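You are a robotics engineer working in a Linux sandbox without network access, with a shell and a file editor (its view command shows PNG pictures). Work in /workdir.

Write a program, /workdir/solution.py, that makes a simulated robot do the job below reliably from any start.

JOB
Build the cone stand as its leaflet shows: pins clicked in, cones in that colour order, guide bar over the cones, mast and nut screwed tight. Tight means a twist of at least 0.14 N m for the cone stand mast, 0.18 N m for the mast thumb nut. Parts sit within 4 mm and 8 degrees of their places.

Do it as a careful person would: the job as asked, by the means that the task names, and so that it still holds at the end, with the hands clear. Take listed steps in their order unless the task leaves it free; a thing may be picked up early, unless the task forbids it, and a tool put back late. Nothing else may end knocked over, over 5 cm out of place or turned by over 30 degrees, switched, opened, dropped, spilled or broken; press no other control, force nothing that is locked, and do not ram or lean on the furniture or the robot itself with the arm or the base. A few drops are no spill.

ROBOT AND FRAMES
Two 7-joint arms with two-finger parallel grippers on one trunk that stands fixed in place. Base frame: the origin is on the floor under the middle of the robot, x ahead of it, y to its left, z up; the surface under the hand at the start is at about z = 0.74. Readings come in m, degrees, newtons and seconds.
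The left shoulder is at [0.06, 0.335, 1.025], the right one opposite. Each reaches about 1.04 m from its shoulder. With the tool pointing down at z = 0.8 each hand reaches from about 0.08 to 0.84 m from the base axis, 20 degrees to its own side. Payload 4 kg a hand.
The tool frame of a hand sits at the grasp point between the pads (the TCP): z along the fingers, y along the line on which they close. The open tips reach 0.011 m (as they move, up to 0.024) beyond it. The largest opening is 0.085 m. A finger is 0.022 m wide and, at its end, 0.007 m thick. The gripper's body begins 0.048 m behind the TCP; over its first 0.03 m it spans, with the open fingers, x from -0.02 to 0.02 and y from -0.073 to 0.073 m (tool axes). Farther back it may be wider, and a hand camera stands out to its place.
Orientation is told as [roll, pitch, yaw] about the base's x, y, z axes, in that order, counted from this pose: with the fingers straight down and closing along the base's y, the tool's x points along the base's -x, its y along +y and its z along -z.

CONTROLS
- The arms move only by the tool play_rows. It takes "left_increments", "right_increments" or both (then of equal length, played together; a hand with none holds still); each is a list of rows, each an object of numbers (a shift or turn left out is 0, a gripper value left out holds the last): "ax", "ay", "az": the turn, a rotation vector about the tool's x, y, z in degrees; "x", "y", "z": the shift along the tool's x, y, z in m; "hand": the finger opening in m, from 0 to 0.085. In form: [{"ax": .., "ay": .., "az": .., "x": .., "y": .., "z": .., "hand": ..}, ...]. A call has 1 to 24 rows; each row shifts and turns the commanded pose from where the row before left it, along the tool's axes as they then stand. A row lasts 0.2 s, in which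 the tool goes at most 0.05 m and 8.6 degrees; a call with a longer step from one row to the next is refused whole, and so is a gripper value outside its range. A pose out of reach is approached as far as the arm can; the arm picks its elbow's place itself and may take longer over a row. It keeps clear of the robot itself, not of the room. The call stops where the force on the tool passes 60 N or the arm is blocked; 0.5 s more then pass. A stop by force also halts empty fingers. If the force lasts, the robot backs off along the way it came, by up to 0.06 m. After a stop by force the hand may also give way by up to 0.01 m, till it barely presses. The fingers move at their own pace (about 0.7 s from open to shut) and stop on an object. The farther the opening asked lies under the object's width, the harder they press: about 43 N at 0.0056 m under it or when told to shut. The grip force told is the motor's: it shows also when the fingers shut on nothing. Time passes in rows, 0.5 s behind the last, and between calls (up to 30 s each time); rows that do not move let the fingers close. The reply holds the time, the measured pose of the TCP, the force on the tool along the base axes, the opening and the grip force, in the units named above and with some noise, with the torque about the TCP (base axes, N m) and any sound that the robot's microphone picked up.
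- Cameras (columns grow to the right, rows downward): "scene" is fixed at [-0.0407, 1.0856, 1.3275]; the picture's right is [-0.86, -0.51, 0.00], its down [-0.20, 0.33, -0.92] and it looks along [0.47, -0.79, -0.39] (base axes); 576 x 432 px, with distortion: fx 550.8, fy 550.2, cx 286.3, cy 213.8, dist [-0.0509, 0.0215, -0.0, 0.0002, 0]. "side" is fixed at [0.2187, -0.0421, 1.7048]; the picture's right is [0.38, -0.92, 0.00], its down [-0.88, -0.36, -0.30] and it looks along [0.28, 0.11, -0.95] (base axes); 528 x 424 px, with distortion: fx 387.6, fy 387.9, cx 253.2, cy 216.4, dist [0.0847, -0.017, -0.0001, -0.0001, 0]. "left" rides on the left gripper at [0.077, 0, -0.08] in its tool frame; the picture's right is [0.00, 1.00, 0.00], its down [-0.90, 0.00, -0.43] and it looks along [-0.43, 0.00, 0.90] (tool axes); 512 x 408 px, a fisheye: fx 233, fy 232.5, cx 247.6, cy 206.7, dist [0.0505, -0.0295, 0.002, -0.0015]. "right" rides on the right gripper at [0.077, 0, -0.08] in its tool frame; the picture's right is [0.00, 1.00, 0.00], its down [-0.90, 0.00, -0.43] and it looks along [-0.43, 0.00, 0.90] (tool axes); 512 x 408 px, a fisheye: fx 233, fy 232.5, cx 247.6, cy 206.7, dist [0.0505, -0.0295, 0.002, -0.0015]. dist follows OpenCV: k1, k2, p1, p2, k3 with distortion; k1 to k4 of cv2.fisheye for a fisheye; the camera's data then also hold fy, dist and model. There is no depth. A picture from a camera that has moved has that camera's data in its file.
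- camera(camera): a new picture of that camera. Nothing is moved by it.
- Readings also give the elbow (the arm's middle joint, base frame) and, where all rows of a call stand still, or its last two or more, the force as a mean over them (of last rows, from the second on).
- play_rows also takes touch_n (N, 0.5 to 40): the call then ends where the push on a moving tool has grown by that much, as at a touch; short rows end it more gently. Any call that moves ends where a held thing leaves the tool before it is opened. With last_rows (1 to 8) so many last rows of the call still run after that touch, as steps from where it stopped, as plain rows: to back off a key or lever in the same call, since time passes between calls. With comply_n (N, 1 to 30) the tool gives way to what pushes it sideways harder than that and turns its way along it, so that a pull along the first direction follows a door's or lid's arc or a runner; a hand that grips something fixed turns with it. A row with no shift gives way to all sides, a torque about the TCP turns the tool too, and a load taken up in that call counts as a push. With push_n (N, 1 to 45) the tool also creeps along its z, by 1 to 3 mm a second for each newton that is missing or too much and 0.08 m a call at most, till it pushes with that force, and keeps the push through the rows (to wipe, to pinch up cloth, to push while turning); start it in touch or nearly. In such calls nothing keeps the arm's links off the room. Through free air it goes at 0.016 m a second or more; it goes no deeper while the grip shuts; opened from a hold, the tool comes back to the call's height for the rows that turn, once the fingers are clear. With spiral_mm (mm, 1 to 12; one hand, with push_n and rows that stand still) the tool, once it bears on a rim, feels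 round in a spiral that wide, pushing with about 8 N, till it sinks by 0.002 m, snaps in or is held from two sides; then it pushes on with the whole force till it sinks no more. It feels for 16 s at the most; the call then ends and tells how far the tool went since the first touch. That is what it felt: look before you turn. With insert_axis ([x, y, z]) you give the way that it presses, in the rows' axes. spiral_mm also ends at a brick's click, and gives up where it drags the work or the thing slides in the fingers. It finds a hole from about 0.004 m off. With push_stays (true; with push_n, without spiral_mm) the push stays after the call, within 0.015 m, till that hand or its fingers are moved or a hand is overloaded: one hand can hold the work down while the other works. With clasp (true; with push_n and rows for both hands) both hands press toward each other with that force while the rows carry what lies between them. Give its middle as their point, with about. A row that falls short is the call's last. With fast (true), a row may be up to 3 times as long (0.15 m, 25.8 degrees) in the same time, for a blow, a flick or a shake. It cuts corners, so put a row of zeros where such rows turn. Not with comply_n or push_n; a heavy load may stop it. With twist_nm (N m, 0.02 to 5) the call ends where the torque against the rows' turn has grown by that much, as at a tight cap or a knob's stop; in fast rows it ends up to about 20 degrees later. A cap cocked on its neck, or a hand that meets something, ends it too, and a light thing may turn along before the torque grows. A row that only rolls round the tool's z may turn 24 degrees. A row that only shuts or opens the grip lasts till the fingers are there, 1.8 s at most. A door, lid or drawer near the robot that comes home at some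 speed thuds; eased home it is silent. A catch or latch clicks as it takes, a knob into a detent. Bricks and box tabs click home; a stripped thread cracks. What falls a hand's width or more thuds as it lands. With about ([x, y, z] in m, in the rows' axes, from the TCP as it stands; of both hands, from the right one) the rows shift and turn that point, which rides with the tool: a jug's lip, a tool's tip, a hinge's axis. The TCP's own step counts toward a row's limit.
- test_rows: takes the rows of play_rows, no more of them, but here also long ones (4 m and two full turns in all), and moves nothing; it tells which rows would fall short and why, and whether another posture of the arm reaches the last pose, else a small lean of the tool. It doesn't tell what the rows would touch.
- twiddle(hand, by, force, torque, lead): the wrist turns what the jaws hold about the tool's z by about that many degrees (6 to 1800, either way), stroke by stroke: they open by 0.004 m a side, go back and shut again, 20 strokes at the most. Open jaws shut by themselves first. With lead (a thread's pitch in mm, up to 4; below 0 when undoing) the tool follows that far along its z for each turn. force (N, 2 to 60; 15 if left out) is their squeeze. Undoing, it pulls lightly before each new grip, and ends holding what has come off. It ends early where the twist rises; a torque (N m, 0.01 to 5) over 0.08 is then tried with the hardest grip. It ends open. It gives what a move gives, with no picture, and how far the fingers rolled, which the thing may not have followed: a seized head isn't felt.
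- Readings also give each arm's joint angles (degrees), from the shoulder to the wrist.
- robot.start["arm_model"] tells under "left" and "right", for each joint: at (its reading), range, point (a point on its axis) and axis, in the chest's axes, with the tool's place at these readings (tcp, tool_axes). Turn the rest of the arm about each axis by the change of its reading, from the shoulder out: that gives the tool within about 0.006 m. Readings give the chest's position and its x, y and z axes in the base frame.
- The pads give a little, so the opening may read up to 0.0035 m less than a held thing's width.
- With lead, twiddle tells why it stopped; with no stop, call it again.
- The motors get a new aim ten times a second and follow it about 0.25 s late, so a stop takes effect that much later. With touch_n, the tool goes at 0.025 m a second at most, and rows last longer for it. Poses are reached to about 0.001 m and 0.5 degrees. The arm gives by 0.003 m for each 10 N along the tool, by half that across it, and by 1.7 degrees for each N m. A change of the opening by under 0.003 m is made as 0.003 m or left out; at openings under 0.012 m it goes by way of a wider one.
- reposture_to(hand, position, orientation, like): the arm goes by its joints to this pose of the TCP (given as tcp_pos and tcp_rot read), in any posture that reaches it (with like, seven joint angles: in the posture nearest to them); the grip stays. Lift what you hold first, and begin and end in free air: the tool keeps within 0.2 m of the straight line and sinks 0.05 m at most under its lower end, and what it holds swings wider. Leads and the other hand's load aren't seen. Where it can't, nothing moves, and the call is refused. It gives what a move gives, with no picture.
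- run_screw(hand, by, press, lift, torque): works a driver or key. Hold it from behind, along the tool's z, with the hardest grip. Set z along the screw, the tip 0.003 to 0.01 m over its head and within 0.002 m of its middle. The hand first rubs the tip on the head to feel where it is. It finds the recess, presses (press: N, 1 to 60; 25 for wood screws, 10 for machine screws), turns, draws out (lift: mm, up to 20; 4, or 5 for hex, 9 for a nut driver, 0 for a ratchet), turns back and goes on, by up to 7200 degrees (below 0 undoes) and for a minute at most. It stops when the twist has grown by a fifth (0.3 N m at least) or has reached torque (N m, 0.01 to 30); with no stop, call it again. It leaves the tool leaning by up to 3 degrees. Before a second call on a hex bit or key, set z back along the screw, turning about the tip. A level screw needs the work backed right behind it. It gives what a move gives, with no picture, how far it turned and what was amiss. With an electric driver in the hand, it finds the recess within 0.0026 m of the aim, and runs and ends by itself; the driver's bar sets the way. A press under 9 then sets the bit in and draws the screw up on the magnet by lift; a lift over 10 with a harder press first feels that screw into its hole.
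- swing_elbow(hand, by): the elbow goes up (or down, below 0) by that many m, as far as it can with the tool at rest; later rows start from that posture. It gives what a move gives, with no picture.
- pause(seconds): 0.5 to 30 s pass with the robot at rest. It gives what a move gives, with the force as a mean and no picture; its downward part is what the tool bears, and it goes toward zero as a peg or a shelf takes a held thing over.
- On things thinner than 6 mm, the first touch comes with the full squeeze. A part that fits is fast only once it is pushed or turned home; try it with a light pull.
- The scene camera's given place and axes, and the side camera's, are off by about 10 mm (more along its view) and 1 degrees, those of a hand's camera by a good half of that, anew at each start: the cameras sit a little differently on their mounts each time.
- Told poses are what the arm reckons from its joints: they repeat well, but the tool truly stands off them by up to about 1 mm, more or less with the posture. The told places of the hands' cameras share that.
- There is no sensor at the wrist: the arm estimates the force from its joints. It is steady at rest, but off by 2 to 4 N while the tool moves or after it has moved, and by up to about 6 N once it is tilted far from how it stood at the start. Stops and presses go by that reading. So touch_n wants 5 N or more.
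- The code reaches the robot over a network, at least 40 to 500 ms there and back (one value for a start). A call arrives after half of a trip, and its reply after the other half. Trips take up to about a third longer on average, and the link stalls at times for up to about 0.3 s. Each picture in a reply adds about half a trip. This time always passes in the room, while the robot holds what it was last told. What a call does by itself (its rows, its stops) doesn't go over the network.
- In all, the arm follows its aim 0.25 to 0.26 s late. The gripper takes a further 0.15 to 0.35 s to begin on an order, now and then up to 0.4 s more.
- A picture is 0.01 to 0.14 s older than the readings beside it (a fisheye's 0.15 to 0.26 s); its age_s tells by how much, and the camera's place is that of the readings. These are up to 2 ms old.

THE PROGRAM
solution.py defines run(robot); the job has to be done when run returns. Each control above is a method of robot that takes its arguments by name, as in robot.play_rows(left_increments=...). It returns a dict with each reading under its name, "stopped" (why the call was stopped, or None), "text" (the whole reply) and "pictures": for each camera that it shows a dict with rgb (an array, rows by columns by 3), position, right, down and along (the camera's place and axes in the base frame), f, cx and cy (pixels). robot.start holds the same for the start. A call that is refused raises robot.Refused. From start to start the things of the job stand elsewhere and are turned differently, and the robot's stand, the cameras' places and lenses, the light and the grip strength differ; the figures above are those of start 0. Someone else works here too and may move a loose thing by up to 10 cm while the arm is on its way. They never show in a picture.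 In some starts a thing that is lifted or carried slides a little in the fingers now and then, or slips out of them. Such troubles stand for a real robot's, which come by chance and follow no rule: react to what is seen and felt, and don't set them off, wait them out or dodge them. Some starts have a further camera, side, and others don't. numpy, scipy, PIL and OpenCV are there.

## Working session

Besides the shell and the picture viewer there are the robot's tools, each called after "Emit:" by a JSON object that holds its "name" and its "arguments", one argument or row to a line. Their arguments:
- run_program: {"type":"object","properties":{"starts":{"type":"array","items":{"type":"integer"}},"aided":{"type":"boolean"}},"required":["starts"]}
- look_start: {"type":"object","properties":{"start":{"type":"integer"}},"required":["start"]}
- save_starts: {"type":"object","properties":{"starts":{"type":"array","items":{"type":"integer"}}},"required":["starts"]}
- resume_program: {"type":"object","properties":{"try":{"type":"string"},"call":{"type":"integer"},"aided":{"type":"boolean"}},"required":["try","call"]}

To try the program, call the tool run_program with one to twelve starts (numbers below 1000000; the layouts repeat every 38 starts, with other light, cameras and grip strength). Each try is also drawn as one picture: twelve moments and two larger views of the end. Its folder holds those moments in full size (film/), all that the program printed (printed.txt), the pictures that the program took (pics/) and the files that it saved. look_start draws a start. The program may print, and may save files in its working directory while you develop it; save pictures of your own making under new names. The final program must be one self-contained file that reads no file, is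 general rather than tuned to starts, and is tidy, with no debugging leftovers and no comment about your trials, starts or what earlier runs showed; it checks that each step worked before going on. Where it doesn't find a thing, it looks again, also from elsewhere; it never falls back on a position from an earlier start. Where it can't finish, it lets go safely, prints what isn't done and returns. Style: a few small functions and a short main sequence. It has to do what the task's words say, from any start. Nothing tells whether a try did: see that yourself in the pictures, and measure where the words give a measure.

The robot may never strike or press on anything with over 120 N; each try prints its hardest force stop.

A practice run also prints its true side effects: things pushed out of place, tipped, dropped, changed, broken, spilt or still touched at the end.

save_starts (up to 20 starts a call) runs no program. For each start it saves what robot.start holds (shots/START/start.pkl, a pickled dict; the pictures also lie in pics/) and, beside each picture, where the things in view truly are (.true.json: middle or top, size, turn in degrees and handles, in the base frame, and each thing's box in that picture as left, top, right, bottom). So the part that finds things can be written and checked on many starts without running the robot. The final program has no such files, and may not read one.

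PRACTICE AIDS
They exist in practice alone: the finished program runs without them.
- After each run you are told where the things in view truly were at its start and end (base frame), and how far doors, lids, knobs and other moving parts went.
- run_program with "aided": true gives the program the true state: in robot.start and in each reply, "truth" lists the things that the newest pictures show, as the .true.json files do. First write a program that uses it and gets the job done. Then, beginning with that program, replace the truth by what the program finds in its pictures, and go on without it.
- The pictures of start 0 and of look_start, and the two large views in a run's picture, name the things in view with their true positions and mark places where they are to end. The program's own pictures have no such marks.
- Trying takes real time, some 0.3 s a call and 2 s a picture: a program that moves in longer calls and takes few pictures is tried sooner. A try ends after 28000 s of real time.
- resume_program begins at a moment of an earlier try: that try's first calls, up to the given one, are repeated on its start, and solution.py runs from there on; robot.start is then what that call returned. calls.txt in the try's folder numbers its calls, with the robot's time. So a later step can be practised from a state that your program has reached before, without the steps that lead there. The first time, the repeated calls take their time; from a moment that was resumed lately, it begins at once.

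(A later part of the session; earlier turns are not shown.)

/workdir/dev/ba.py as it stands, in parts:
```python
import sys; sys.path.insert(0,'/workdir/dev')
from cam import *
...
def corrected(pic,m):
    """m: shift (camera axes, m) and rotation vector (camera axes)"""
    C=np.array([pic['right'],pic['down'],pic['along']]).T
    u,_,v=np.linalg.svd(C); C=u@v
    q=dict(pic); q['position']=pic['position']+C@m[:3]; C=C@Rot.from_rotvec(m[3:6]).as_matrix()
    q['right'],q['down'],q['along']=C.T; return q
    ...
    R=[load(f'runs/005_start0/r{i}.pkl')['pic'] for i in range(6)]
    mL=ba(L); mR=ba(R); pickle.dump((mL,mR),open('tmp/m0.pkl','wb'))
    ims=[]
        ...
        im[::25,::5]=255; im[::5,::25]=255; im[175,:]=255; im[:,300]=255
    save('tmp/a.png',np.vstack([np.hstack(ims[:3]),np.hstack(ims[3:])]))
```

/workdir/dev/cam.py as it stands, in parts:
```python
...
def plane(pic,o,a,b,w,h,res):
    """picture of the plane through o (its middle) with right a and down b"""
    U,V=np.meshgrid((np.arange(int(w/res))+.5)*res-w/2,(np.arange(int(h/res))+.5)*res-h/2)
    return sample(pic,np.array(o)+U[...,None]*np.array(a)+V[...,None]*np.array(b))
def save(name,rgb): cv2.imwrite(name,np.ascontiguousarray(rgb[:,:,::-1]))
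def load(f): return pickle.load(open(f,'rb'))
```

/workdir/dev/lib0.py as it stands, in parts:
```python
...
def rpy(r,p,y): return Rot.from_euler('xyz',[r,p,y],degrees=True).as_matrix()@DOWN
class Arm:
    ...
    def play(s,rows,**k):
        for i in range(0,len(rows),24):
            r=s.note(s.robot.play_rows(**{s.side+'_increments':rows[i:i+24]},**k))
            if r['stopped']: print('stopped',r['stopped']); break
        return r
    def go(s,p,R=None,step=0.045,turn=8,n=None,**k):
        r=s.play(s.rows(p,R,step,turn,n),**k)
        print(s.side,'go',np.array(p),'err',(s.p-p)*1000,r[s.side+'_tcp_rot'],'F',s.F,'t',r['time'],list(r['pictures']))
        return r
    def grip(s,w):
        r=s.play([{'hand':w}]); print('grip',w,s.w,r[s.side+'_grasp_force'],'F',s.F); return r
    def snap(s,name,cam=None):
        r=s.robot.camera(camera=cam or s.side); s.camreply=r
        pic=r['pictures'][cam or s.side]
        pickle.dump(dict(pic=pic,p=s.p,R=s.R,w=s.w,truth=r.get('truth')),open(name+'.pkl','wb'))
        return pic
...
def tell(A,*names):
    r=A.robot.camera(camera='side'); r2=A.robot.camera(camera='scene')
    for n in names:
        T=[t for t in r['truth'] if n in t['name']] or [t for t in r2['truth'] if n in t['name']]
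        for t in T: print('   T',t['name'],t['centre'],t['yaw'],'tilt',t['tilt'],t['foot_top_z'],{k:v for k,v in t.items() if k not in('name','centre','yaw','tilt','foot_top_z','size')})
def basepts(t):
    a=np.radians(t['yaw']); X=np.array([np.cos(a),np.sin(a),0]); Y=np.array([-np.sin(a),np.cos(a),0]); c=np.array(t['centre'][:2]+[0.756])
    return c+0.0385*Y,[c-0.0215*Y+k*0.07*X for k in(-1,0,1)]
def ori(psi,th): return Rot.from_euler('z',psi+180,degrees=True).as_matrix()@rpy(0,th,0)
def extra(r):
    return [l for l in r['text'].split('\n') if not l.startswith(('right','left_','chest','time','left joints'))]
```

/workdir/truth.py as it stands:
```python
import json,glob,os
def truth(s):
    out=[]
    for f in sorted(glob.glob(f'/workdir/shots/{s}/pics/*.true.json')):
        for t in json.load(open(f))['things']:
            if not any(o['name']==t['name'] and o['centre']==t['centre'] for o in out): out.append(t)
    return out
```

Emit:
{"name": "run_program", "arguments": {
  "starts": [0],
  "aided": true
}}

```text
start 0: the program ran to its end; ended at 28 s after 19 calls; force stops 0; side effects: none; picture: runs/011_start0/film.png
truly, at the start (base frame, m): cone stand base middle [0.64, 0.242, 0.748], turned 173.0 degrees; cone holder middle [0.504, -0.136, 0.762], turned -121.0 degrees; hemming thread cone middle [0.722, -0.131, 0.789], turned -26.0 degrees; cone holder middle [0.518, -0.015, 0.762], turned -178.0 degrees; hemming thread cone middle [0.606, -0.113, 0.789], turned -156.0 degrees; cone holder middle [0.465, 0.105, 0.762], turned 31.0 degrees; hemming thread cone middle [0.392, -0.048, 0.789], turned -34.0 degrees; thread guide bar middle [0.381, 0.317, 0.746], turned -7.0 degrees; cone stand mast middle [0.729, 0.084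, 0.869], turned -86.0 degrees; spool pin middle [0.585, 0.075, 0.796], turned -86.0 degrees; spool pin middle [0.63, 0.078, 0.796], turned -86.0 degrees; spool pin middle [0.675, 0.081, 0.796], turned -86.0 degrees; mast thumb nut middle [0.638, 0.003, 0.747], turned 75.0 degrees; pin block middle [0.66, 0.08, 0.753], turned -86.0 degrees
truly, at the end (base frame, m): cone stand base middle [0.64, 0.242, 0.748], turned 173.0 degrees; cone holder middle [0.504, -0.136, 0.762], turned -121.0 degrees; hemming thread cone middle [0.722, -0.131, 0.789], turned -26.0 degrees; cone holder middle [0.518, -0.015, 0.762], turned -178.0 degrees; hemming thread cone middle [0.606, -0.113, 0.789], turned -156.0 degrees; cone holder middle [0.465, 0.105, 0.762], turned 31.0 degrees; hemming thread cone middle [0.392, -0.048, 0.789], turned -34.0 degrees; thread guide bar middle [0.381, 0.317, 0.746], turned -7.0 degrees; cone stand mast middle [0.729, 0.084, 0.869], turned -86.0 degrees; spool pin middle [0.585, 0.075, 0.796], turned -86.0 degrees; spool pin middle [0.63, 0.078, 0.796], turned -86.0 degrees; spool pin middle [0.675, 0.081, 0.796], turned -86.0 degrees; mast thumb nut middle [0.638, 0.003, 0.747], turned 75.0 degrees; pin block middle [0.66, 0.08, 0.753], turned -86.0 degrees; quilt block frame middle [0.595, 0.535, 0.749], turned -90.0 degrees
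left go [0.45 0.22 0.98] err [0.5 0.  0. ] [-0.1, 0.1, -0.1] F [-0.5  0.2  1. ] t 1.2 []
right go [ 0.45 -0.2   1.05] err [-3.4 13.8  5.8] [-0.1, -0.3, 77.7] F [1.  0.5 1. ] t 4.2 []
right go [ 0.45 -0.2   1.05] err [-4.5 13.1  6.3] [-0.2, -0.3, 77.7] F [0.9 0.7 0.8] t 5.0 []
right go [ 0.45 -0.2   1.05] err [ 0.   0.2 -1. ] [0.2, -0.1, -89.9] F [0.3 0.2 1.4] t 9.7 []
right go [ 0.45 -0.06  1.02] err [-1.1  1.3 -0.1] [-178.9, 79.9, 91.1] F [-2.9  0.8  0.8] t 13.0 []
grip 0.0 0.0 33.8 F [-1.   0.4  0.7]
left go [0.45 0.22 0.98] err [-0.4  0.2  0.1] [0.2, -0.1, 90.1] F [-0.8  1.1  0.5] t 17.9 []
grip 0.03 0.03 0.1 F [-0.9  1.1  0.5]
grip 0.06 0.06 0.1 F [-0.9  1.2  0.5]
grip 0.085 0.0848 0.0 F [-0.9  1.1  0.5]
left go [0.45 0.22 0.98] err [-0.4 -0.2 -0.2] [0.0, 0.3, -179.6] F [0.2 0.7 0.6] t 25.2 []
left go [0.45 0.22 0.98] err [ 0.2  0.6 -0.1] [0.0, 0.0, -90.3] F [-0.1  0.9  0.6] t 28.2 []
```

```bash
cd /workdir; cat > dev/meas2.py <<'E'
import sys; sys.path.insert(0,'/workdir/dev')
from ba import *
mL,mR=load('tmp/m0.pkl')
ims=[]
for i in (0,1,2,3,5,6):
    pic=corrected(load(f'runs/011_start0/h{i}.pkl')['pic'],mR); H=load(f'runs/011_start0/h{i}_L.pkl')
    a=H['R'][:,0] if i<2 else H['R'][:,1]
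    res=0.0005
    im=plane(pic,H['p']-0.12*H['R'][:,2],a,H['R'][:,2],0.3,0.32,res)
    im=(255*(im/255.)**0.55).astype(np.uint8)
    for z in np.arange(-0.26,0.04,0.02):
        v=int((z+0.28)/res); im[v,::6]=(255,255,0); cv2.putText(im,f'{z*1000:.0f}',(0,v),0,0.4,(0,0,255))
    for u in np.arange(-0.14,0.141,0.02):
        c=int((u+0.15)/res); im[::6,c]=(255,255,0); cv2.putText(im,f'{u*1000:.0f}',(c-10,630),0,0.4,(0,0,255))
    print(H['R'].T@(pic['position']-H['p']))
    ims.append(im)
save('tmp/a.png',np.vstack([np.hstack(ims[:3]),np.hstack(ims[3:])]))
E
python3 dev/meas2.py
```

```text
[ 0.0012 -0.3708 -0.1009]
[ 0.0003 -0.3713 -0.1018]
[ 0.371   0.0018 -0.1022]
[ 0.371   0.0012 -0.1023]
[ 0.371   0.0012 -0.1023]
[-0.3716  0.0006 -0.1017]
```

View /workdir/tmp/a.png

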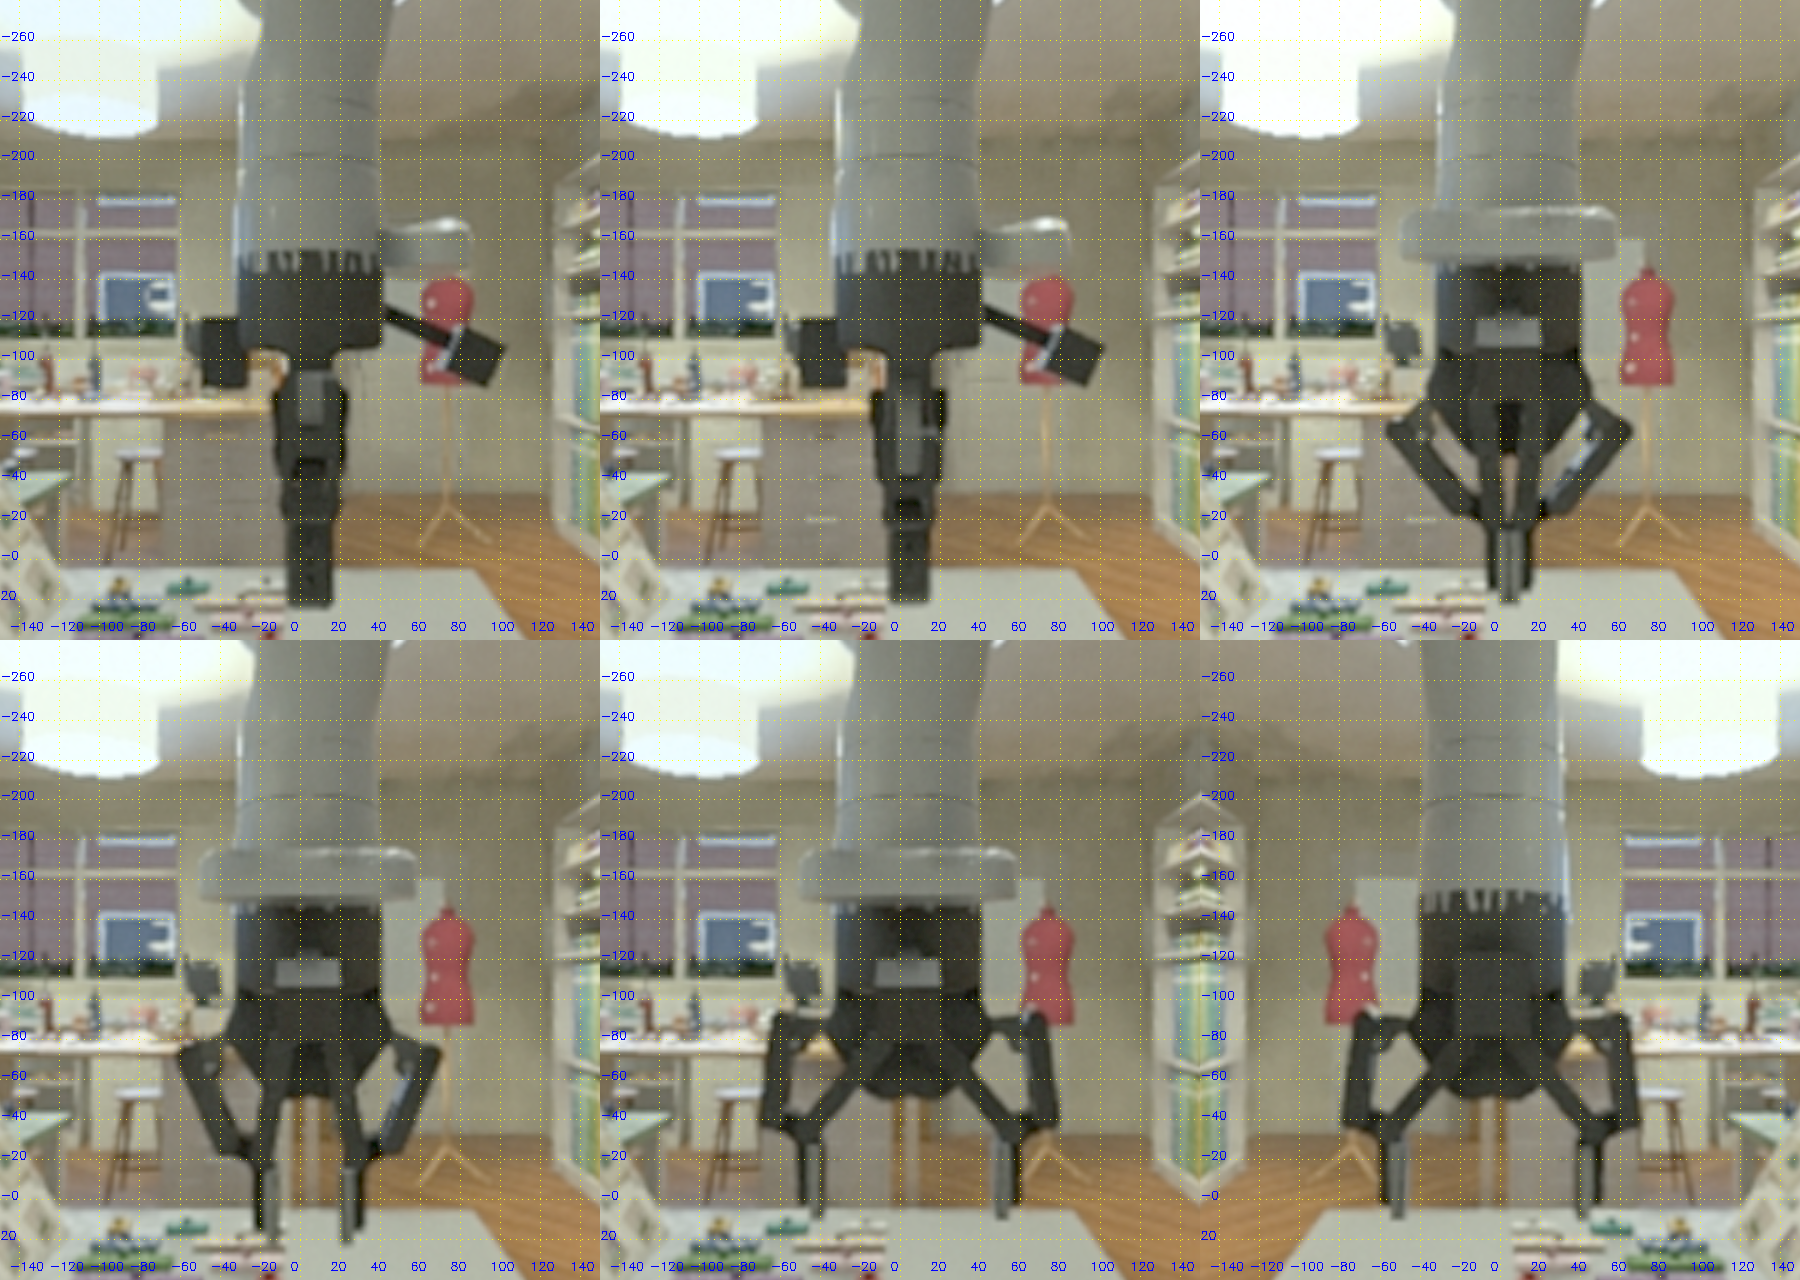

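```bash
cd /workdir; cat >> dev/lib0.py <<'E'
def shift(A,d,n=1,still=0,**k):
    e=A.R.T@np.array(d)/n
    return A.play([dict(x=e[0],y=e[1],z=e[2])]*n+[{}]*still,**k)
def press(A,xy,fmax,dz=0.003,v=True):
    tot=np.zeros(3); z0=A.p[2]
    for i in range(25):
        d=np.r_[xy-A.p[:2],-dz]; tot+=d
        r=shift(A,d,still=1)
        if v: print('  ',(A.p-[*xy,z0])*1000,A.F,A.w,extra(r))
        if 'snap' in r['text'] or A.F[2]>fmax: break
    shift(A,-tot+[0,0,A.p[2]-z0],2)
    return 'snap' in r['text']
E
cat > dev/e8.py <<'E'
def run(robot):
    L=Arm(robot,'left');R=Arm(robot,'right')
    L.play([{'z':-0.04}]*2)
    hole,pins=basepts(dict(centre=[0.651,0.189,0],yaw=-86))
    L.go([0.5,0.1,1.0],ori(60,0)); L.go([0.5,0.1,0.95],ori(100,0))
    for k,x in enumerate([0.48,0.525,0.57]):
        L.go([x-0.02,0.05,0.88],ori(100,0)); L.grip(0.025); L.go([x,0.009,0.88])
        L.go([x,0.009,0.825],step=0.02); L.grip(0); L.go([x,0.009,0.87],step=0.01)
        P=pins[[0,2,1][k]]
        L.go([0.55,0.12,0.89]); L.go([P[0]-0.05,P[1],0.89],ori(130,0)); L.go([P[0],P[1],0.89]); L.go([P[0],P[1],0.833]);L.go([P[0],P[1],0.833])
        r=L.go([P[0],P[1],0.808],step=0.003,touch_n=6)
        if k==0: ok=press(L,P[:2],30)
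        else:
            L.grip(0.025); shift(L,[0,0,0.045]); tell(L,'spool'); L.grip(0); L.go([P[0],P[1],0.858]); ok=press(L,P[:2],40)
        L.grip(0.025); shift(L,[0,0,0.06],2); L.go(L.p+[-0.08,0,0.0])
    tell(L,'spool','base')
E
cat dev/lib0.py dev/e8.py > solution.py
```

```text
(no output)
```

Emit:
{"name": "resume_program", "arguments": {
  "try": "006_start10",
  "call": 32,
  "aided": true
}}

```text
start 10: the program ran to its end; ended at 318 s after 121 calls; force stops 0; side effects: none; picture: runs/012_start10/film.png
truly, at the start (base frame, m): cone stand base middle [0.645, 0.186, 0.748], turned -83.0 degrees; cone holder middle [0.419, -0.075, 0.762], turned 98.0 degrees; hemming thread cone middle [0.713, -0.229, 0.789], turned -49.0 degrees; cone holder middle [0.605, -0.2, 0.762], turned -57.0 degrees; hemming thread cone middle [0.538, -0.106, 0.789], turned -160.0 degrees; cone holder middle [0.692, -0.073, 0.762], turned -161.0 degrees; hemming thread cone middle [0.42, -0.251, 0.789], turned -8.0 degrees; thread guide bar middle [0.388, 0.248, 0.746], turned -25.0 degrees; cone stand mast middle [0.625, 0.008, 0.869], turned -90.0 degrees; spool pin middle [0.48, 0.009, 0.796], turned -90.0 degrees; spool pin middle [0.525, 0.009, 0.796], turned -90.0 degrees; spool pin middle [0.57, 0.009, 0.796], turned -90.0 degrees; mast thumb nut middle [0.536, 0.268, 0.747], turned 111.0 degrees; pin block middle [0.555, 0.009, 0.753], turned -90.0 degrees
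truly, at the end (base frame, m): cone stand base middle [0.651, 0.189, 0.748], turned -86.0 degrees; cone holder middle [0.419, -0.075, 0.762], turned 98.0 degrees; hemming thread cone middle [0.713, -0.229, 0.789], turned -49.0 degrees; cone holder middle [0.605, -0.2, 0.762], turned -57.0 degrees; hemming thread cone middle [0.538, -0.106, 0.789], turned -160.0 degrees; cone holder middle [0.692, -0.073, 0.762], turned -161.0 degrees; hemming thread cone middle [0.42, -0.251, 0.789], turned -8.0 degrees; thread guide bar middle [0.388, 0.248, 0.746], turned -25.0 degrees; cone stand mast middle [0.688, 0.192, 0.859], turned -94.0 degrees; spool pin middle [0.625, 0.257, 0.786], turned -58.0 degrees; spool pin middle [0.524, 0.059, 0.746], turned 51.0 degrees; spool pin middle [0.526, 0.242, 0.746], turned -107.0 degrees; mast thumb nut middle [0.536, 0.268, 0.747], turned 111.0 degrees; pin block middle [0.556, 0.009, 0.753], turned -90.0 degrees; quilt block frame middle [0.595, 0.435, 0.749], turned -90.0 degrees; cone stand leaflet middle [0.873, 0.063, 0.873], turned -91.0 degrees
 -0.1 -2. ] t 281.3 []
stopped stopped in row 5 (left hand): the force on the tool changed by as much as was asked; the commanded pose now lies on the row's line, as far along as the tool got
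left go [0.6296 0.1875 0.808 ] err [-0.0524 -0.2002 17.7   ] [0.0, 0.1, -50.0] F [ 0.4 -0.9 -0.1] t 282.9 []
grip 0.025 0.0256 0.1 F [ 0.6 -1.  -0.2]
   T spool pin [0.625, 0.257, 0.786] -58.0 tilt 1 [0.746, 0.826] {}
   T spool pin [0.524, 0.059, 0.746] 51.0 tilt 90 [0.738, 0.754] {}
   T spool pin [0.526, 0.241, 0.746] -107.0 tilt 90 [0.739, 0.753] {}
grip 0 0.0 24.8 F [ 0.4  0.3 -0.7]
left go [0.6296 0.1875 0.858 ] err [ 1.0476 -0.0002 -0.4   ] [0.0, 0.1, -50.0] F [-1.1 -0.8 -0.9] t 287.6 []
   [-0.5524 -0.0002 -2.7   ] [-0.1 -0.6 -0.6] 0.0 []
   [-0.2524  0.0998 -6.3   ] [ 0.1  0.7 -0.1] 0.0 []
   [ 0.2476  0.0998 -8.9   ] [0.3 0.3 0.5] 0.0 []
   [  0.0476   0.0998 -11.8   ] [ 0.2 -1.3 -1.6] 0.0 []
   [  0.2476   0.0998 -14.9   ] [-0.6 -0.9 -0.5] 0.0 []
   [ -0.6524  -0.4002 -18.2   ] [ 0.5 -1.7 -1.5] 0.0 []
   [  0.7476  -0.1002 -21.4   ] [-1.  -0.2 -0.6] 0.0 []
   [ -0.2524  -0.4002 -24.1   ] [ 0.6  0.3 -0.9] 0.0 []
   [ -0.6524   0.4998 -27.1   ] [ 2.3  0.8 -0.7] 0.0 []
   [  0.4476   0.1998 -30.2   ] [ 0.7  0.7 -0.2] 0.0 []
   [ -0.4524  -0.2002 -32.8   ] [ 1.5 -0.2  0.6] 0.0 []
   [  0.6476   0.0998 -35.8   ] [ 1.8 -0.4 -0.3] 0.0 []
   [ -0.4524  -0.1002 -39.2   ] [ 0.8 -0.7  0.2] 0.0 []
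   [  0.5476   0.3998 -42.3   ] [-0.1  0.9 -0.2] 0.0 []
   [ -0.4524  -0.1002 -45.1   ] [-1.3  1.3 -0.4] 0.0 []
   [ -0.2524  -0.4002 -48.4   ] [-0.2  0.5  0.1] 0.0 []
   [  0.8476  -0.0002 -50.7   ] [-1.   1.3 -0.8] 0.0 []
   [  0.0476  -0.4002 -54.    ] [-1.5  0.6 -0.4] 0.0 []
   [ -0.3524   0.7998 -57.    ] [ 0.  -0.2 -1.4] 0.0 []
   [ -0.0524  -0.2002 -60.    ] [-0.6 -0.6 -1.4] 0.0 []
   [ -0.1524  -0.2002 -63.    ] [ 0.5  0.6 -0.3] 0.0 []
   [  0.2476  -0.4002 -66.2   ] [ 0.3 -0.8 -0.7] 0.0 []
   [ -0.0524   0.5998 -69.2   ] [ 0.2 -0.7 -0.6] 0.0 []
   [  0.4476  -0.3002 -72.    ] [ 0.8  0.5 -0.3] 0.0 []
   [ -0.0524   0.3998 -75.    ] [ 0.9  0.3 -0.2] 0.0 []
grip 0.025 0.0248 0.1 F [-0.4  0.3 -0.1]
left go [0.5506 0.1875 0.8427] err [-0.1 -0.4 -0.3] [0.1, 0.0, -50.0] F [ 1.1 -1.3 -0.1] t 317.9 []
   T spool pin [0.625, 0.257, 0.786] -58.0 tilt 1 [0.746, 0.826] {}
   T spool pin [0.524, 0.059, 0.746] 51.0 tilt 90 [0.738, 0.754] {}
   T spool pin [0.526, 0.242, 0.746] -107.0 tilt 90 [0.738, 0.754] {}
   T cone stand base [0.651, 0.189, 0.748] -86.0 tilt 0 [0.74, 0.756] {}
```

```bash
cd /workdir; cat runs/012_start10/printed.txt | grep -v '^left go\|^grip' | cut -c1-120 | head -16; tail -3 runs/012_start10/calls.txt
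```

```text
stopped stopped in row 6 (left hand): the force on the tool changed by as much as was asked; the commanded pose now lies
   [ 0.3306 -0.4297  0.    ] [-0.7  0.1  2.9] 0.012 []
   [ 0.0306 -0.1297 -0.1   ] [-0.7 -0.3  8. ] 0.012 []
   [-0.0694 -0.2297 -5.4   ] [0.  0.5 4.8] 0.012 []
   [ 0.0306 -0.2297 -5.4   ] [-1.6  0.6  9.7] 0.012 []
   [ 0.2306 -0.1297 -6.    ] [-2.8  0.4 12.4] 0.012 []
   [  0.0306   0.0703 -10.1   ] [-3.1  0.3 10.9] 0.012 ['heard: snap']
stopped stopped in row 6 (left hand): the force on the tool changed by as much as was asked; the commanded pose now lies
   T spool pin [0.625, 0.257, 0.786] -58.0 tilt 1 [0.746, 0.826] {}
   T spool pin [0.58, 0.133, 0.761] -107.0 tilt 93 [0.752, 0.77] {}
   T spool pin [0.57, 0.009, 0.796] -90.0 tilt 0 [0.756, 0.836] {}
   [-0.5353 -0.0708 -3.7   ] [ 0.4  0.4 -0.5] 0.0 []
   [ 0.3647 -0.1708 -6.    ] [-0.2 -0.1  0. ] 0.0 []
   [ 0.2647 -0.1708 -9.    ] [-0.1 -0.5 -0.7] 0.0 []
   [ -0.0353   0.8292 -12.2   ] [ 0.   0.1 -0.7] 0.0 []
   [  0.2647  -0.1708 -15.    ] [ 1.2  0.  -0.6] 0.0 []
151 317.9 s play_rows
152 318.0 s camera
153 318.2 s camera
```

```bash
cd /workdir; cat >> dev/lib0.py <<'E'
def seek(A,P,z_rim,depth,sp=4,f=8):
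    A.go([P[0],P[1],z_rim+0.006]); A.go([P[0],P[1],z_rim+0.005])
    r=A.go([P[0],P[1],z_rim-depth-0.004],step=0.004,touch_n=6)
    if A.p[2]>z_rim-0.002:
        r=A.play([{}]*2,push_n=f,spiral_mm=sp,insert_axis=list(A.R.T@[0,0,-1])); print('spiral',(A.p-[P[0],P[1],z_rim])*1000,A.F,r['time'],extra(r))
    print('depth',(z_rim-A.p[2])*1000)
E
cat > dev/e8.py <<'E'
def run(robot):
    L=Arm(robot,'left');R=Arm(robot,'right')
    L.play([{'z':-0.04}]*2)
    hole,pins=basepts(dict(centre=[0.651,0.189,0],yaw=-86))
    L.go([0.5,0.1,1.0],ori(60,0)); L.go([0.5,0.1,0.95],ori(100,0))
    for k,x in enumerate([0.48,0.525,0.57]):
        L.go([x-0.02,0.05,0.88],ori(100,0)); L.grip(0.025); L.go([x,0.009,0.88])
        L.go([x,0.009,0.825],step=0.02); L.grip(0); L.go([x,0.009,0.87],step=0.01)
        P=pins[[0,2,1][k]]
        L.go([0.55,0.12,0.89]); L.go([P[0]-0.05,P[1],0.89],ori(130,0)); L.go([P[0],P[1],0.89]); seek(L,P,0.825,0.01)
        if k==0: ok=press(L,P[:2],30)
        else:
            L.grip(0.025); shift(L,[0,0,0.045]); tell(L,'spool'); L.grip(0); L.go([P[0],P[1],0.858]); ok=press(L,P[:2],40)
        L.grip(0.025); shift(L,[0,0,0.06],2); L.go(L.p+[-0.08,0,0.0])
    tell(L,'spool','base')
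    L.go([0.45,0.45,1.0],ori(60,0))
    R.go([0.45,-0.2,1.0],rpy(0,0,90)); R.go([0.45,-0.2,1.0],ori(20,30))
    for name,z,w,h,items in (('holder',0.782,0.045,0.07,[(0.419,-0.075),(0.605,-0.2),(0.692,-0.073)]),('cone',0.835,0.05,0.07,[(0.713,-0.229),(0.538,-0.106),(0.42,-0.251)])):
        for k,xy in enumerate(items):
            R.go([*xy,0.96],ori(20,30)); R.grip(w); R.snap(f'{name}{k}a'); R.go([*xy,z+0.05]); R.snap(f'{name}{k}b'); R.go([*xy,z],step=0.02); R.grip(0); R.go([*xy,0.96]); 
            P=pins[k]; R.go([0.55,0.1,0.96],ori(42,30)); R.go([P[0]-0.05,P[1],0.96]); R.go([P[0],P[1],0.96]); R.snap(f'{name}{k}c')
            R.go([P[0],P[1],z+0.086+0.006]); R.snap(f'{name}{k}d')
            r=R.go([P[0],P[1],z+0.010],step=0.004,touch_n=7); tell(R,name)
            R.snap(f'{name}{k}e'); R.grip(w); R.go([P[0],P[1],0.96]); R.go([0.55,P[1]-0.03,0.96]); R.go([0.55,0.0,0.96])
    tell(R,'holder','hemming')
E
cat dev/lib0.py dev/e8.py > solution.py
```

```text
(no output)
```

Emit:
{"name": "resume_program", "arguments": {
  "try": "006_start10",
  "call": 32,
  "aided": true
}}

```text
start 10: the program ran to its end; ended at 464 s after 253 calls; force stops 0; side effects: none; picture: runs/013_start10/film.png
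truly, at the start (base frame, m): cone stand base middle [0.645, 0.186, 0.748], turned -83.0 degrees; cone holder middle [0.419, -0.075, 0.762], turned 98.0 degrees; hemming thread cone middle [0.713, -0.229, 0.789], turned -49.0 degrees; cone holder middle [0.605, -0.2, 0.762], turned -57.0 degrees; hemming thread cone middle [0.538, -0.106, 0.789], turned -160.0 degrees; cone holder middle [0.692, -0.073, 0.762], turned -161.0 degrees; hemming thread cone middle [0.42, -0.251, 0.789], turned -8.0 degrees; thread guide bar middle [0.388, 0.248, 0.746], turned -25.0 degrees; cone stand mast middle [0.625, 0.008, 0.869], turned -90.0 degrees; spool pin middle [0.48, 0.009, 0.796], turned -90.0 degrees; spool pin middle [0.525, 0.009, 0.796], turned -90.0 degrees; spool pin middle [0.57, 0.009, 0.796], turned -90.0 degrees; mast thumb nut middle [0.536, 0.268, 0.747], turned 111.0 degrees; pin block middle [0.555, 0.009, 0.753], turned -90.0 degrees
truly, at the end (base frame, m): cone stand base middle [0.651, 0.189, 0.748], turned -86.0 degrees; cone holder middle [0.354, -0.073, 0.762], turned 111.0 degrees; hemming thread cone middle [0.713, -0.229, 0.789], turned -49.0 degrees; cone holder middle [0.605, -0.2, 0.762], turned -57.0 degrees; hemming thread cone middle [0.618, -0.071, 0.76], turned -95.0 degrees; cone holder middle [0.692, -0.073, 0.762], turned -161.0 degrees; hemming thread cone middle [0.563, -0.127, 0.76], turned 95.0 degrees; thread guide bar middle [0.388, 0.248, 0.746], turned -25.0 degrees; cone stand mast middle [0.688, 0.192, 0.859], turned -94.0 degrees; spool pin middle [0.493, 0.02, 0.795], turned -84.0 degrees; spool pin middle [0.632, 0.117, 0.786], turned -49.0 degrees; spool pin middle [0.629, 0.189, 0.786], turned -55.0 degrees; mast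 thumb nut middle [0.536, 0.268, 0.747], turned 111.0 degrees; pin block middle [0.556, 0.009, 0.753], turned -90.0 degrees; square patch middle [0.495, 0.585, 0.753], turned -90.0 degrees; quilt block frame middle [0.595, 0.435, 0.749], turned -90.0 degrees
3, 72.7] F [ 0.3 -0.2 -1.4] t 437.3 []
right go [ 0.42  -0.251  0.96 ] err [133.7 235.9 -55.6] [-5.8, 0.3, 72.8] F [ 0.8 -0.2 -1. ] t 438.1 []
grip 0.05 0.0504 0.1 F [ 0.8 -0.2 -1. ]
right go [ 0.42  -0.251  0.885] err [ 0.3 -0.3  0.4] [-5.7, 0.3, 72.8] F [ 1.1  0.4 -1. ] t 441.9 []
right go [ 0.42  -0.251  0.835] err [-0.2 -0.1  0. ] [-5.7, 0.3, 72.8] F [ 0.5 -0.8 -0.9] t 444.1 []
grip 0 0.036 30.4 F [ 0.3 -0.7 -1.1]
right go [ 0.42  -0.251  0.96 ] err [ 0.4  0.1 -1. ] [-5.8, 0.3, 72.8] F [ 0.5 -0.5 -1.5] t 447.8 []
right go [0.55 0.1  0.96] err [-113.9 -303.6   -0.4] [-10.1, 3.3, 91.7] F [ 0.  -0.2 -2.2] t 449.8 []
right go [0.5844 0.1177 0.96  ] err [-135.3353 -290.7708   -1.4   ] [-10.3, 3.7, 91.6] F [ 0.2 -0.5 -1.6] t 450.6 []
right go [0.6344 0.1177 0.96  ] err [-181.0353 -281.1708   -1.3   ] [-10.8, 3.5, 91.6] F [ 0.8 -1.  -1.1] t 451.5 []
right go [0.6344 0.1177 0.927 ] err [-177.2353 -271.9708   30.1   ] [-10.8, 3.5, 91.1] F [-0.5 -0.4  0. ] t 452.5 []
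right go [0.6344 0.1177 0.845 ] err [-152.8353 -227.2708   92.6   ] [-11.1, 3.5, 89.0] F [-0.5  0.3 -1.2] t 458.9 []
   T cone stand base [0.651, 0.189, 0.748] -86.0 tilt 0 [0.74, 0.756] {}
   T cone holder [0.354, -0.073, 0.762] 111.0 tilt 0 [0.74, 0.785] {}
   T hemming thread cone [0.713, -0.229, 0.789] -49.0 tilt 0 [0.74, 0.838] {}
   T cone holder [0.605, -0.2, 0.762] -57.0 tilt 0 [0.74, 0.785] {}
   T hemming thread cone [0.618, -0.071, 0.76] -95.0 tilt 96 [0.721, 0.799] {}
   T cone holder [0.692, -0.073, 0.762] -161.0 tilt 0 [0.74, 0.785] {}
   T hemming thread cone [0.488, -0.112, 0.892] 9.0 tilt 6 [0.839, 0.945] {}
   T cone stand mast [0.688, 0.192, 0.859] -94.0 tilt 0 [0.746, 0.972] {}
grip 0.05 0.0501 0.1 F [-0.3  0.3 -0.6]
right go [0.6344 0.1177 0.96  ] err [-150.0353 -219.4708  -22.3   ] [-11.1, 3.5, 88.5] F [ 1.1 -0.3 -0.7] t 461.6 []
right go [0.55   0.0877 0.96  ] err [ -62.9    -180.3708  -21.    ] [-11.1, 3.5, 88.0] F [ 0.5  0.  -0.7] t 462.4 []
right go [0.55 0.   0.96] err [-60.4 -85.5 -19.8] [-11.6, 3.3, 87.9] F [ 0.3 -0.3 -1.6] t 463.2 []
   T cone holder [0.354, -0.073, 0.762] 111.0 tilt 0 [0.74, 0.785] {}
   T cone holder [0.605, -0.2, 0.762] -57.0 tilt 0 [0.74, 0.785] {}
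   T cone holder [0.692, -0.073, 0.762] -161.0 tilt 0 [0.74, 0.785] {}
   T hemming thread cone [0.713, -0.229, 0.789] -49.0 tilt 0 [0.74, 0.838] {}
   T hemming thread cone [0.618, -0.071, 0.76] -95.0 tilt 96 [0.721, 0.799] {}
   T hemming thread cone [0.563, -0.127, 0.76] 95.0 tilt 96 [0.718, 0.802] {}
```

```bash
cd /workdir; cat runs/013_start10/printed.txt | grep -v '^left go\|T cone stand\|T hemming\|^grip 0.0' | awk '/^right go/{if(prev~/^stopped/)print; prev=$0; next} {prev=$0; if($0!~/^stopped/)print}' | cut -c1-200 | head -70; tail -3 runs/013_start10/calls.txt
```

```text
depth 14.799999999999924
   [ 0.6306 -0.8297 -2.9   ] [ 1.7 -0.8 -0.3] 0.0 []
   [-0.8694 -0.1297 -5.8   ] [2.2 0.1 0.6] 0.0 []
   [ 0.1306  0.2703 -8.7   ] [ 0.4  0.5 -0.4] 0.0 []
   [  0.3306   0.1703 -12.1   ] [ 0.2 -0.9 -0.9] 0.0 []
   [ -0.5694  -0.2297 -14.8   ] [ 1.7  0.  -1.1] 0.0 []
   [  0.4306   0.4703 -17.8   ] [ 1.5  0.3 -1.7] 0.0 []
   [ -0.2694  -0.0297 -20.9   ] [ 0.7 -0.2 -0.5] 0.0 []
   [  0.3306  -0.0297 -23.6   ] [-0.6  0.  -0.6] 0.0 []
   [ -0.2694  -0.4297 -26.7   ] [ 0.   0.3 -0.9] 0.0 []
   [  0.5306  -0.0297 -29.8   ] [0.3 0.1 0.1] 0.0 []
   [  0.6306  -0.1297 -30.1   ] [0.3 0.  2.9] 0.0 []
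   [  0.6306  -0.1297 -30.1   ] [-0.8  0.1  6.6] 0.0 []
   [  0.6306  -0.1297 -30.1   ] [-1.   0.6 11.1] 0.0 []
   [  0.6306  -0.1297 -30.1   ] [-2.1 -0.2 15.8] 0.0 []
   [  0.5306  -0.1297 -30.1   ] [-2.2  0.3 20.2] 0.0 []
   [  0.5306  -0.1297 -30.1   ] [-3.9  0.5 25.2] 0.0 []
   [  0.5306  -0.1297 -30.1   ] [-4.1  1.  29.7] 0.0 []
   [  0.5306  -0.1297 -30.1   ] [-5.1  0.1 34.3] 0.0 []
spiral [-3.0353 -0.9708 -6.4   ] [3.5 1.2 5.8] 260.3 ['the left tool went since the first touch: [-0.0036, -0.0015, -0.0066]']
depth 6.399999999999961
   T spool pin [0.48, 0.008, 0.796] -81.0 tilt 0 [0.756, 0.836] {}
   T spool pin [0.632, 0.117, 0.79] -49.0 tilt 2 [0.75, 0.831] {}
   T spool pin [0.57, 0.009, 0.796] -90.0 tilt 0 [0.756, 0.836] {}
   [ 0.1647  0.1292 -2.6   ] [-0.4 -1.7 -0.4] 0.0 []
   [ 0.4647  0.2292 -3.5   ] [ 0.  -1.5  1.8] 0.0 []
   [ 0.3647 -0.2708 -3.6   ] [-0.3 -1.2  6.6] 0.0 []
   [ 0.6647 -0.4708 -3.5   ] [-0.6 -1.2 10.3] 0.0 []
   [ 0.4647 -0.0708 -3.6   ] [-0.5 -0.9 14.1] 0.0 []
   [ 0.7647  0.0292 -3.7   ] [-0.7 -0.5 16.7] 0.0 []
   [ 0.0647  0.7292 -7.7   ] [ 0.9 -0.5 17.6] 0.0 ['heard: snap']
spiral [-0.4524  2.3998 -5.9   ] [-5.   2.7  8.6] 310.9 ['the left tool went since the first touch: [-0.0007, 0.0025, -0.0055]']
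depth 5.899999999999905
   T spool pin [0.48, 0.008, 0.796] -81.0 tilt 0 [0.756, 0.836] {}
   T spool pin [0.632, 0.117, 0.786] -49.0 tilt 2 [0.746, 0.826] {}
   T spool pin [0.629, 0.188, 0.791] -54.0 tilt 2 [0.751, 0.831] {}
   [-0.3524 -0.5002 -2.4   ] [-0.3  0.2  0.6] 0.0 []
   [ 1.1476  0.6998 -2.5   ] [0.3 1.1 3.7] 0.0 []
   [ 1.2476  0.3998 -2.6   ] [0.5 1.5 7.7] 0.0 []
   [ 0.0476 -0.7002 -2.6   ] [ 0.6  0.7 10.9] 0.0 []
   [ 1.2476  0.5998 -2.9   ] [-0.4  1.2 16.2] 0.0 []
   [ 0.0476 -0.2002 -3.1   ] [-0.1  1.1 19.2] 0.0 []
   [ 1.2476 -0.3002 -3.7   ] [ 0.1  0.4 22.4] 0.0 []
   [ 0.7476 -0.2002 -4.1   ] [ 1.1  0.9 24.8] 0.0 []
   [-0.7524 -0.5002 -7.8   ] [-0.9 -0.2 25.9] 0.0 ['heard: snap']
   T spool pin [0.48, 0.008, 0.796] -81.0 tilt 0 [0.756, 0.836] {}
   T spool pin [0.632, 0.117, 0.786] -49.0 tilt 1 [0.746, 0.826] {}
   T spool pin [0.629, 0.189, 0.786] -55.0 tilt 2 [0.746, 0.826] {}
   T cone holder [0.453, -0.009, 0.919] 110.0 tilt 5 [0.893, 0.944] {}
   T cone holder [0.605, -0.2, 0.762] -57.0 tilt 0 [0.74, 0.785] {}
   T cone holder [0.692, -0.073, 0.762] -161.0 tilt 0 [0.74, 0.785] {}
   T cone holder [0.354, -0.073, 0.762] 111.0 tilt 0 [0.74, 0.785] {}
   T cone holder [0.605, -0.2, 0.762] -57.0 tilt 0 [0.74, 0.785] {}
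   T cone holder [0.692, -0.073, 0.762] -161.0 tilt 0 [0.74, 0.785] {}
   T cone holder [0.354, -0.073, 0.762] 111.0 tilt 0 [0.74, 0.785] {}
   T cone holder [0.605, -0.2, 0.762] -57.0 tilt 0 [0.74, 0.785] {}
   T cone holder [0.692, -0.073, 0.762] -161.0 tilt 0 [0.74, 0.785] {}
   T cone holder [0.354, -0.073, 0.762] 111.0 tilt 0 [0.74, 0.785] {}
   T cone holder [0.605, -0.2, 0.762] -57.0 tilt 0 [0.74, 0.785] {}
   T cone holder [0.692, -0.073, 0.762] -161.0 tilt 0 [0.74, 0.785] {}
   T cone holder [0.354, -0.073, 0.762] 111.0 tilt 0 [0.74, 0.785] {}
   T cone holder [0.605, -0.2, 0.762] -57.0 tilt 0 [0.74, 0.785] {}
   T cone holder [0.692, -0.073, 0.762] -161.0 tilt 0 [0.74, 0.785] {}
   T cone holder [0.354, -0.073, 0.762] 111.0 tilt 0 [0.74, 0.785] {}
   T cone holder [0.605, -0.2, 0.762] -57.0 tilt 0 [0.74, 0.785] {}
   T cone holder [0.692, -0.073, 0.762] -161.0 tilt 0 [0.74, 0.785] {}
   T cone holder [0.354, -0.073, 0.762] 111.0 tilt 0 [0.74, 0.785] {}
   T cone holder [0.605, -0.2, 0.762] -57.0 tilt 0 [0.74, 0.785] {}
   T cone holder [0.692, -0.073, 0.762] -161.0 tilt 0 [0.74, 0.785] {}
283 463.2 s play_rows
284 463.3 s camera
285 463.5 s camera
```

```bash
cd /workdir; head -16 runs/013_start10/printed.txt | cut -c1-250; python3 - <<'E'
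import pickle,numpy as np
for s in (0,5,33):
    st=pickle.load(open(f'/workdir/shots/{s}/start.pkl','rb'))
    for side in('left','right'):
        m=st['arm_model'][side]; P=np.array(m['point']); print(m['at'],np.linalg.norm(np.diff(P,axis=0),axis=1).round(4),np.linalg.norm(P[5]-m['tcp']))
E
```

```text
left go [0.5 0.1 1. ] err [ 0.8  0.4 -0.1] [0.3, 0.1, -119.7] F [0.4 0.7 0.1] t 189.0 []
left go [0.5  0.1  0.95] err [-0.3 -0.4 -1.4] [-0.3, 0.1, -80.1] F [ 0.3 -1.5 -0.1] t 190.6 []
left go [0.46 0.05 0.88] err [-1.   0.1  0.3] [-0.2, 0.2, -80.2] F [ 0.1  1.1 -0.9] t 191.8 []
grip 0.025 0.0264 0.1 F [-0.1  0.8 -0.7]
left go [0.48  0.009 0.88 ] err [ 0.2 -0.6 -1. ] [-0.3, 0.2, -80.2] F [ 1.2  1.6 -0.9] t 193.7 []
left go [0.48  0.009 0.825] err [ 0.4 -0.5  0.9] [-0.3, 0.0, -80.2] F [ 0.2 -0.9  0.7] t 194.9 []
grip 0 0.012 30.6 F [-0.9  0.2 -1.2]
stopped stopped in row 5 (left hand): the held thing left the tool; the commanded pose is now the measured one
left go [0.48  0.009 0.87 ] err [-0.2 -0.5  0.1] [0.1, 0.1, -80.2] F [ 0.3  0.  -0.5] t 198.1 []
left go [0.55 0.12 0.89] err [-0.1  0.3  0.3] [-0.1, -0.1, -80.2] F [-0.2 -0.5 -1.7] t 199.3 []
left go [0.5747 0.2573 0.89  ] err [-0.5694 -0.3297  0.2   ] [0.0, 0.0, -50.1] F [-0.3  0.  -0.8] t 200.8 []
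left go [0.6247 0.2573 0.89  ] err [ 0.0306  0.5703 -1.1   ] [0.1, 0.3, -49.9] F [-0.1 -0.1 -1.1] t 201.8 []
left go [0.6247 0.2573 0.831 ] err [ 0.2306 -0.3297  1.5   ] [0.2, 0.1, -49.9] F [ 1.4 -0.1 -1.4] t 202.8 []
left go [0.6247 0.2573 0.83  ] err [ 0.6306 -0.5297  0.    ] [0.2, 0.1, -49.9] F [ 0.3  0.  -1.6] t 203.6 []
left go [0.6247 0.2573 0.811 ] err [-0.1694  1.5703 -0.8   ] [0.2, 0.2, -49.9] F [ 0.4 -0.8 -0.8] t 205.2 []
depth 14.799999999999924
[1.41, 10.35, -22.77, 88.27, 4.0, 82.18, 155.68] [0.1285 0.2105 0.2105 0.2085 0.1059 0.1675] 0.30950016155084636
[-1.56, 19.56, -40.18, 81.45, 12.51, 83.56, 141.55] [0.1285 0.2104 0.2106 0.2086 0.1059 0.1675] 0.3095003231016084
[-28.84, 35.38, -71.88, 84.23, 33.59, 84.36, 136.97] [0.1285 0.2104 0.2105 0.2086 0.1059 0.1674] 0.3095002100160838
[-6.35, 19.86, -44.04, 87.44, 13.87, 78.39, 141.25] [0.1285 0.2105 0.2104 0.2086 0.1059 0.1675] 0.3095006623579342
[-12.09, 29.64, -43.76, 86.13, 21.07, 72.78, 145.76] [0.1285 0.2105 0.2104 0.2086 0.106  0.1674] 0.3095006623579342
[-13.45, 32.33, -50.94, 82.57, 25.22, 77.01, 141.23] [0.1285 0.2105 0.2105 0.2085 0.106  0.1675] 0.30950003231017603
```

```bash
cd /workdir; cat > dev/plot.py <<'E'
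import sys; sys.path.insert(0,'/workdir')
from truth import truth
import numpy as np, cv2
ims=[]
for s in range(38):
    im=np.full((250,290,3),255,np.uint8); k=330
    px=lambda p:(int((0.45-p[1])*k),int((0.97-p[0])*k))
    def poly(c,yaw,pts,col):
        a=np.radians(yaw); R=np.array([[np.cos(a),-np.sin(a)],[np.sin(a),np.cos(a)]])
        cv2.fillPoly(im,[np.array([px(np.array(c[:2])+R@p) for p in pts])],col)
    box=lambda a,b:[(-a/2,-b/2),(a/2,-b/2),(a/2,b/2),(-a/2,b/2)]
    for t in truth(s):
        n=t['name'];c=t['centre']
        if 'base' in n:
            poly(c,t['yaw'],box(.206,.115),(60,60,200)); a=np.radians(t['yaw']); h=np.array(c[:2])+0.0385*np.array([-np.sin(a),np.cos(a)]); cv2.circle(im,px(h),3,(0,0,0),-1); d=np.hypot(h[0]-0.06,0.335-abs(h[1]))
        elif 'bar' in n: poly(c,t['yaw'],[(-.08,-.039),(.08,-.039),(.08,-.023),(.006,-.023),(.01,.039),(-.01,.039),(-.006,-.023),(-.08,-.023)],(120,120,120))
        elif 'holder' in n: cv2.circle(im,px(c),9,(0,0,0),-1)
        elif 'hemming' in n: cv2.circle(im,px(c),9,(160,160,0),-1)
        elif 'nut' in n: cv2.circle(im,px(c),4,(0,200,230),-1)
        elif 'mast' in n: m=c; dm=np.hypot(c[0]-0.06,0.335-abs(c[1])); yaw=t['yaw']
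        elif 'leaflet' in n or 'frame' in n: poly(c,t['yaw'],box(*t['size'][:2]),(200,220,220))
    poly(m,yaw,[(-.022,.025),(.022,.025),(.022,-.165),(-.022,-.165)],(60,120,170)); cv2.circle(im,px(m),4,(0,0,0),-1)
    for y in(.335,-.335): cv2.circle(im,px((0.06,y)),int(0.655*k),(0,160,0),1)
    cv2.putText(im,f'{s} {d:.3f} m{dm:.2f}',(3,242),0,0.5,(0,0,0),1); im[:,-1]=0; im[-1]=0
    ims.append(im)
ims+= [ims[0]*0]*4
cv2.imwrite('/workdir/tmp/a.png',np.vstack([np.hstack(ims[i:i+7]) for i in range(0,42,7)]))
E
python3 dev/plot.py
```

```text
(no output)
```

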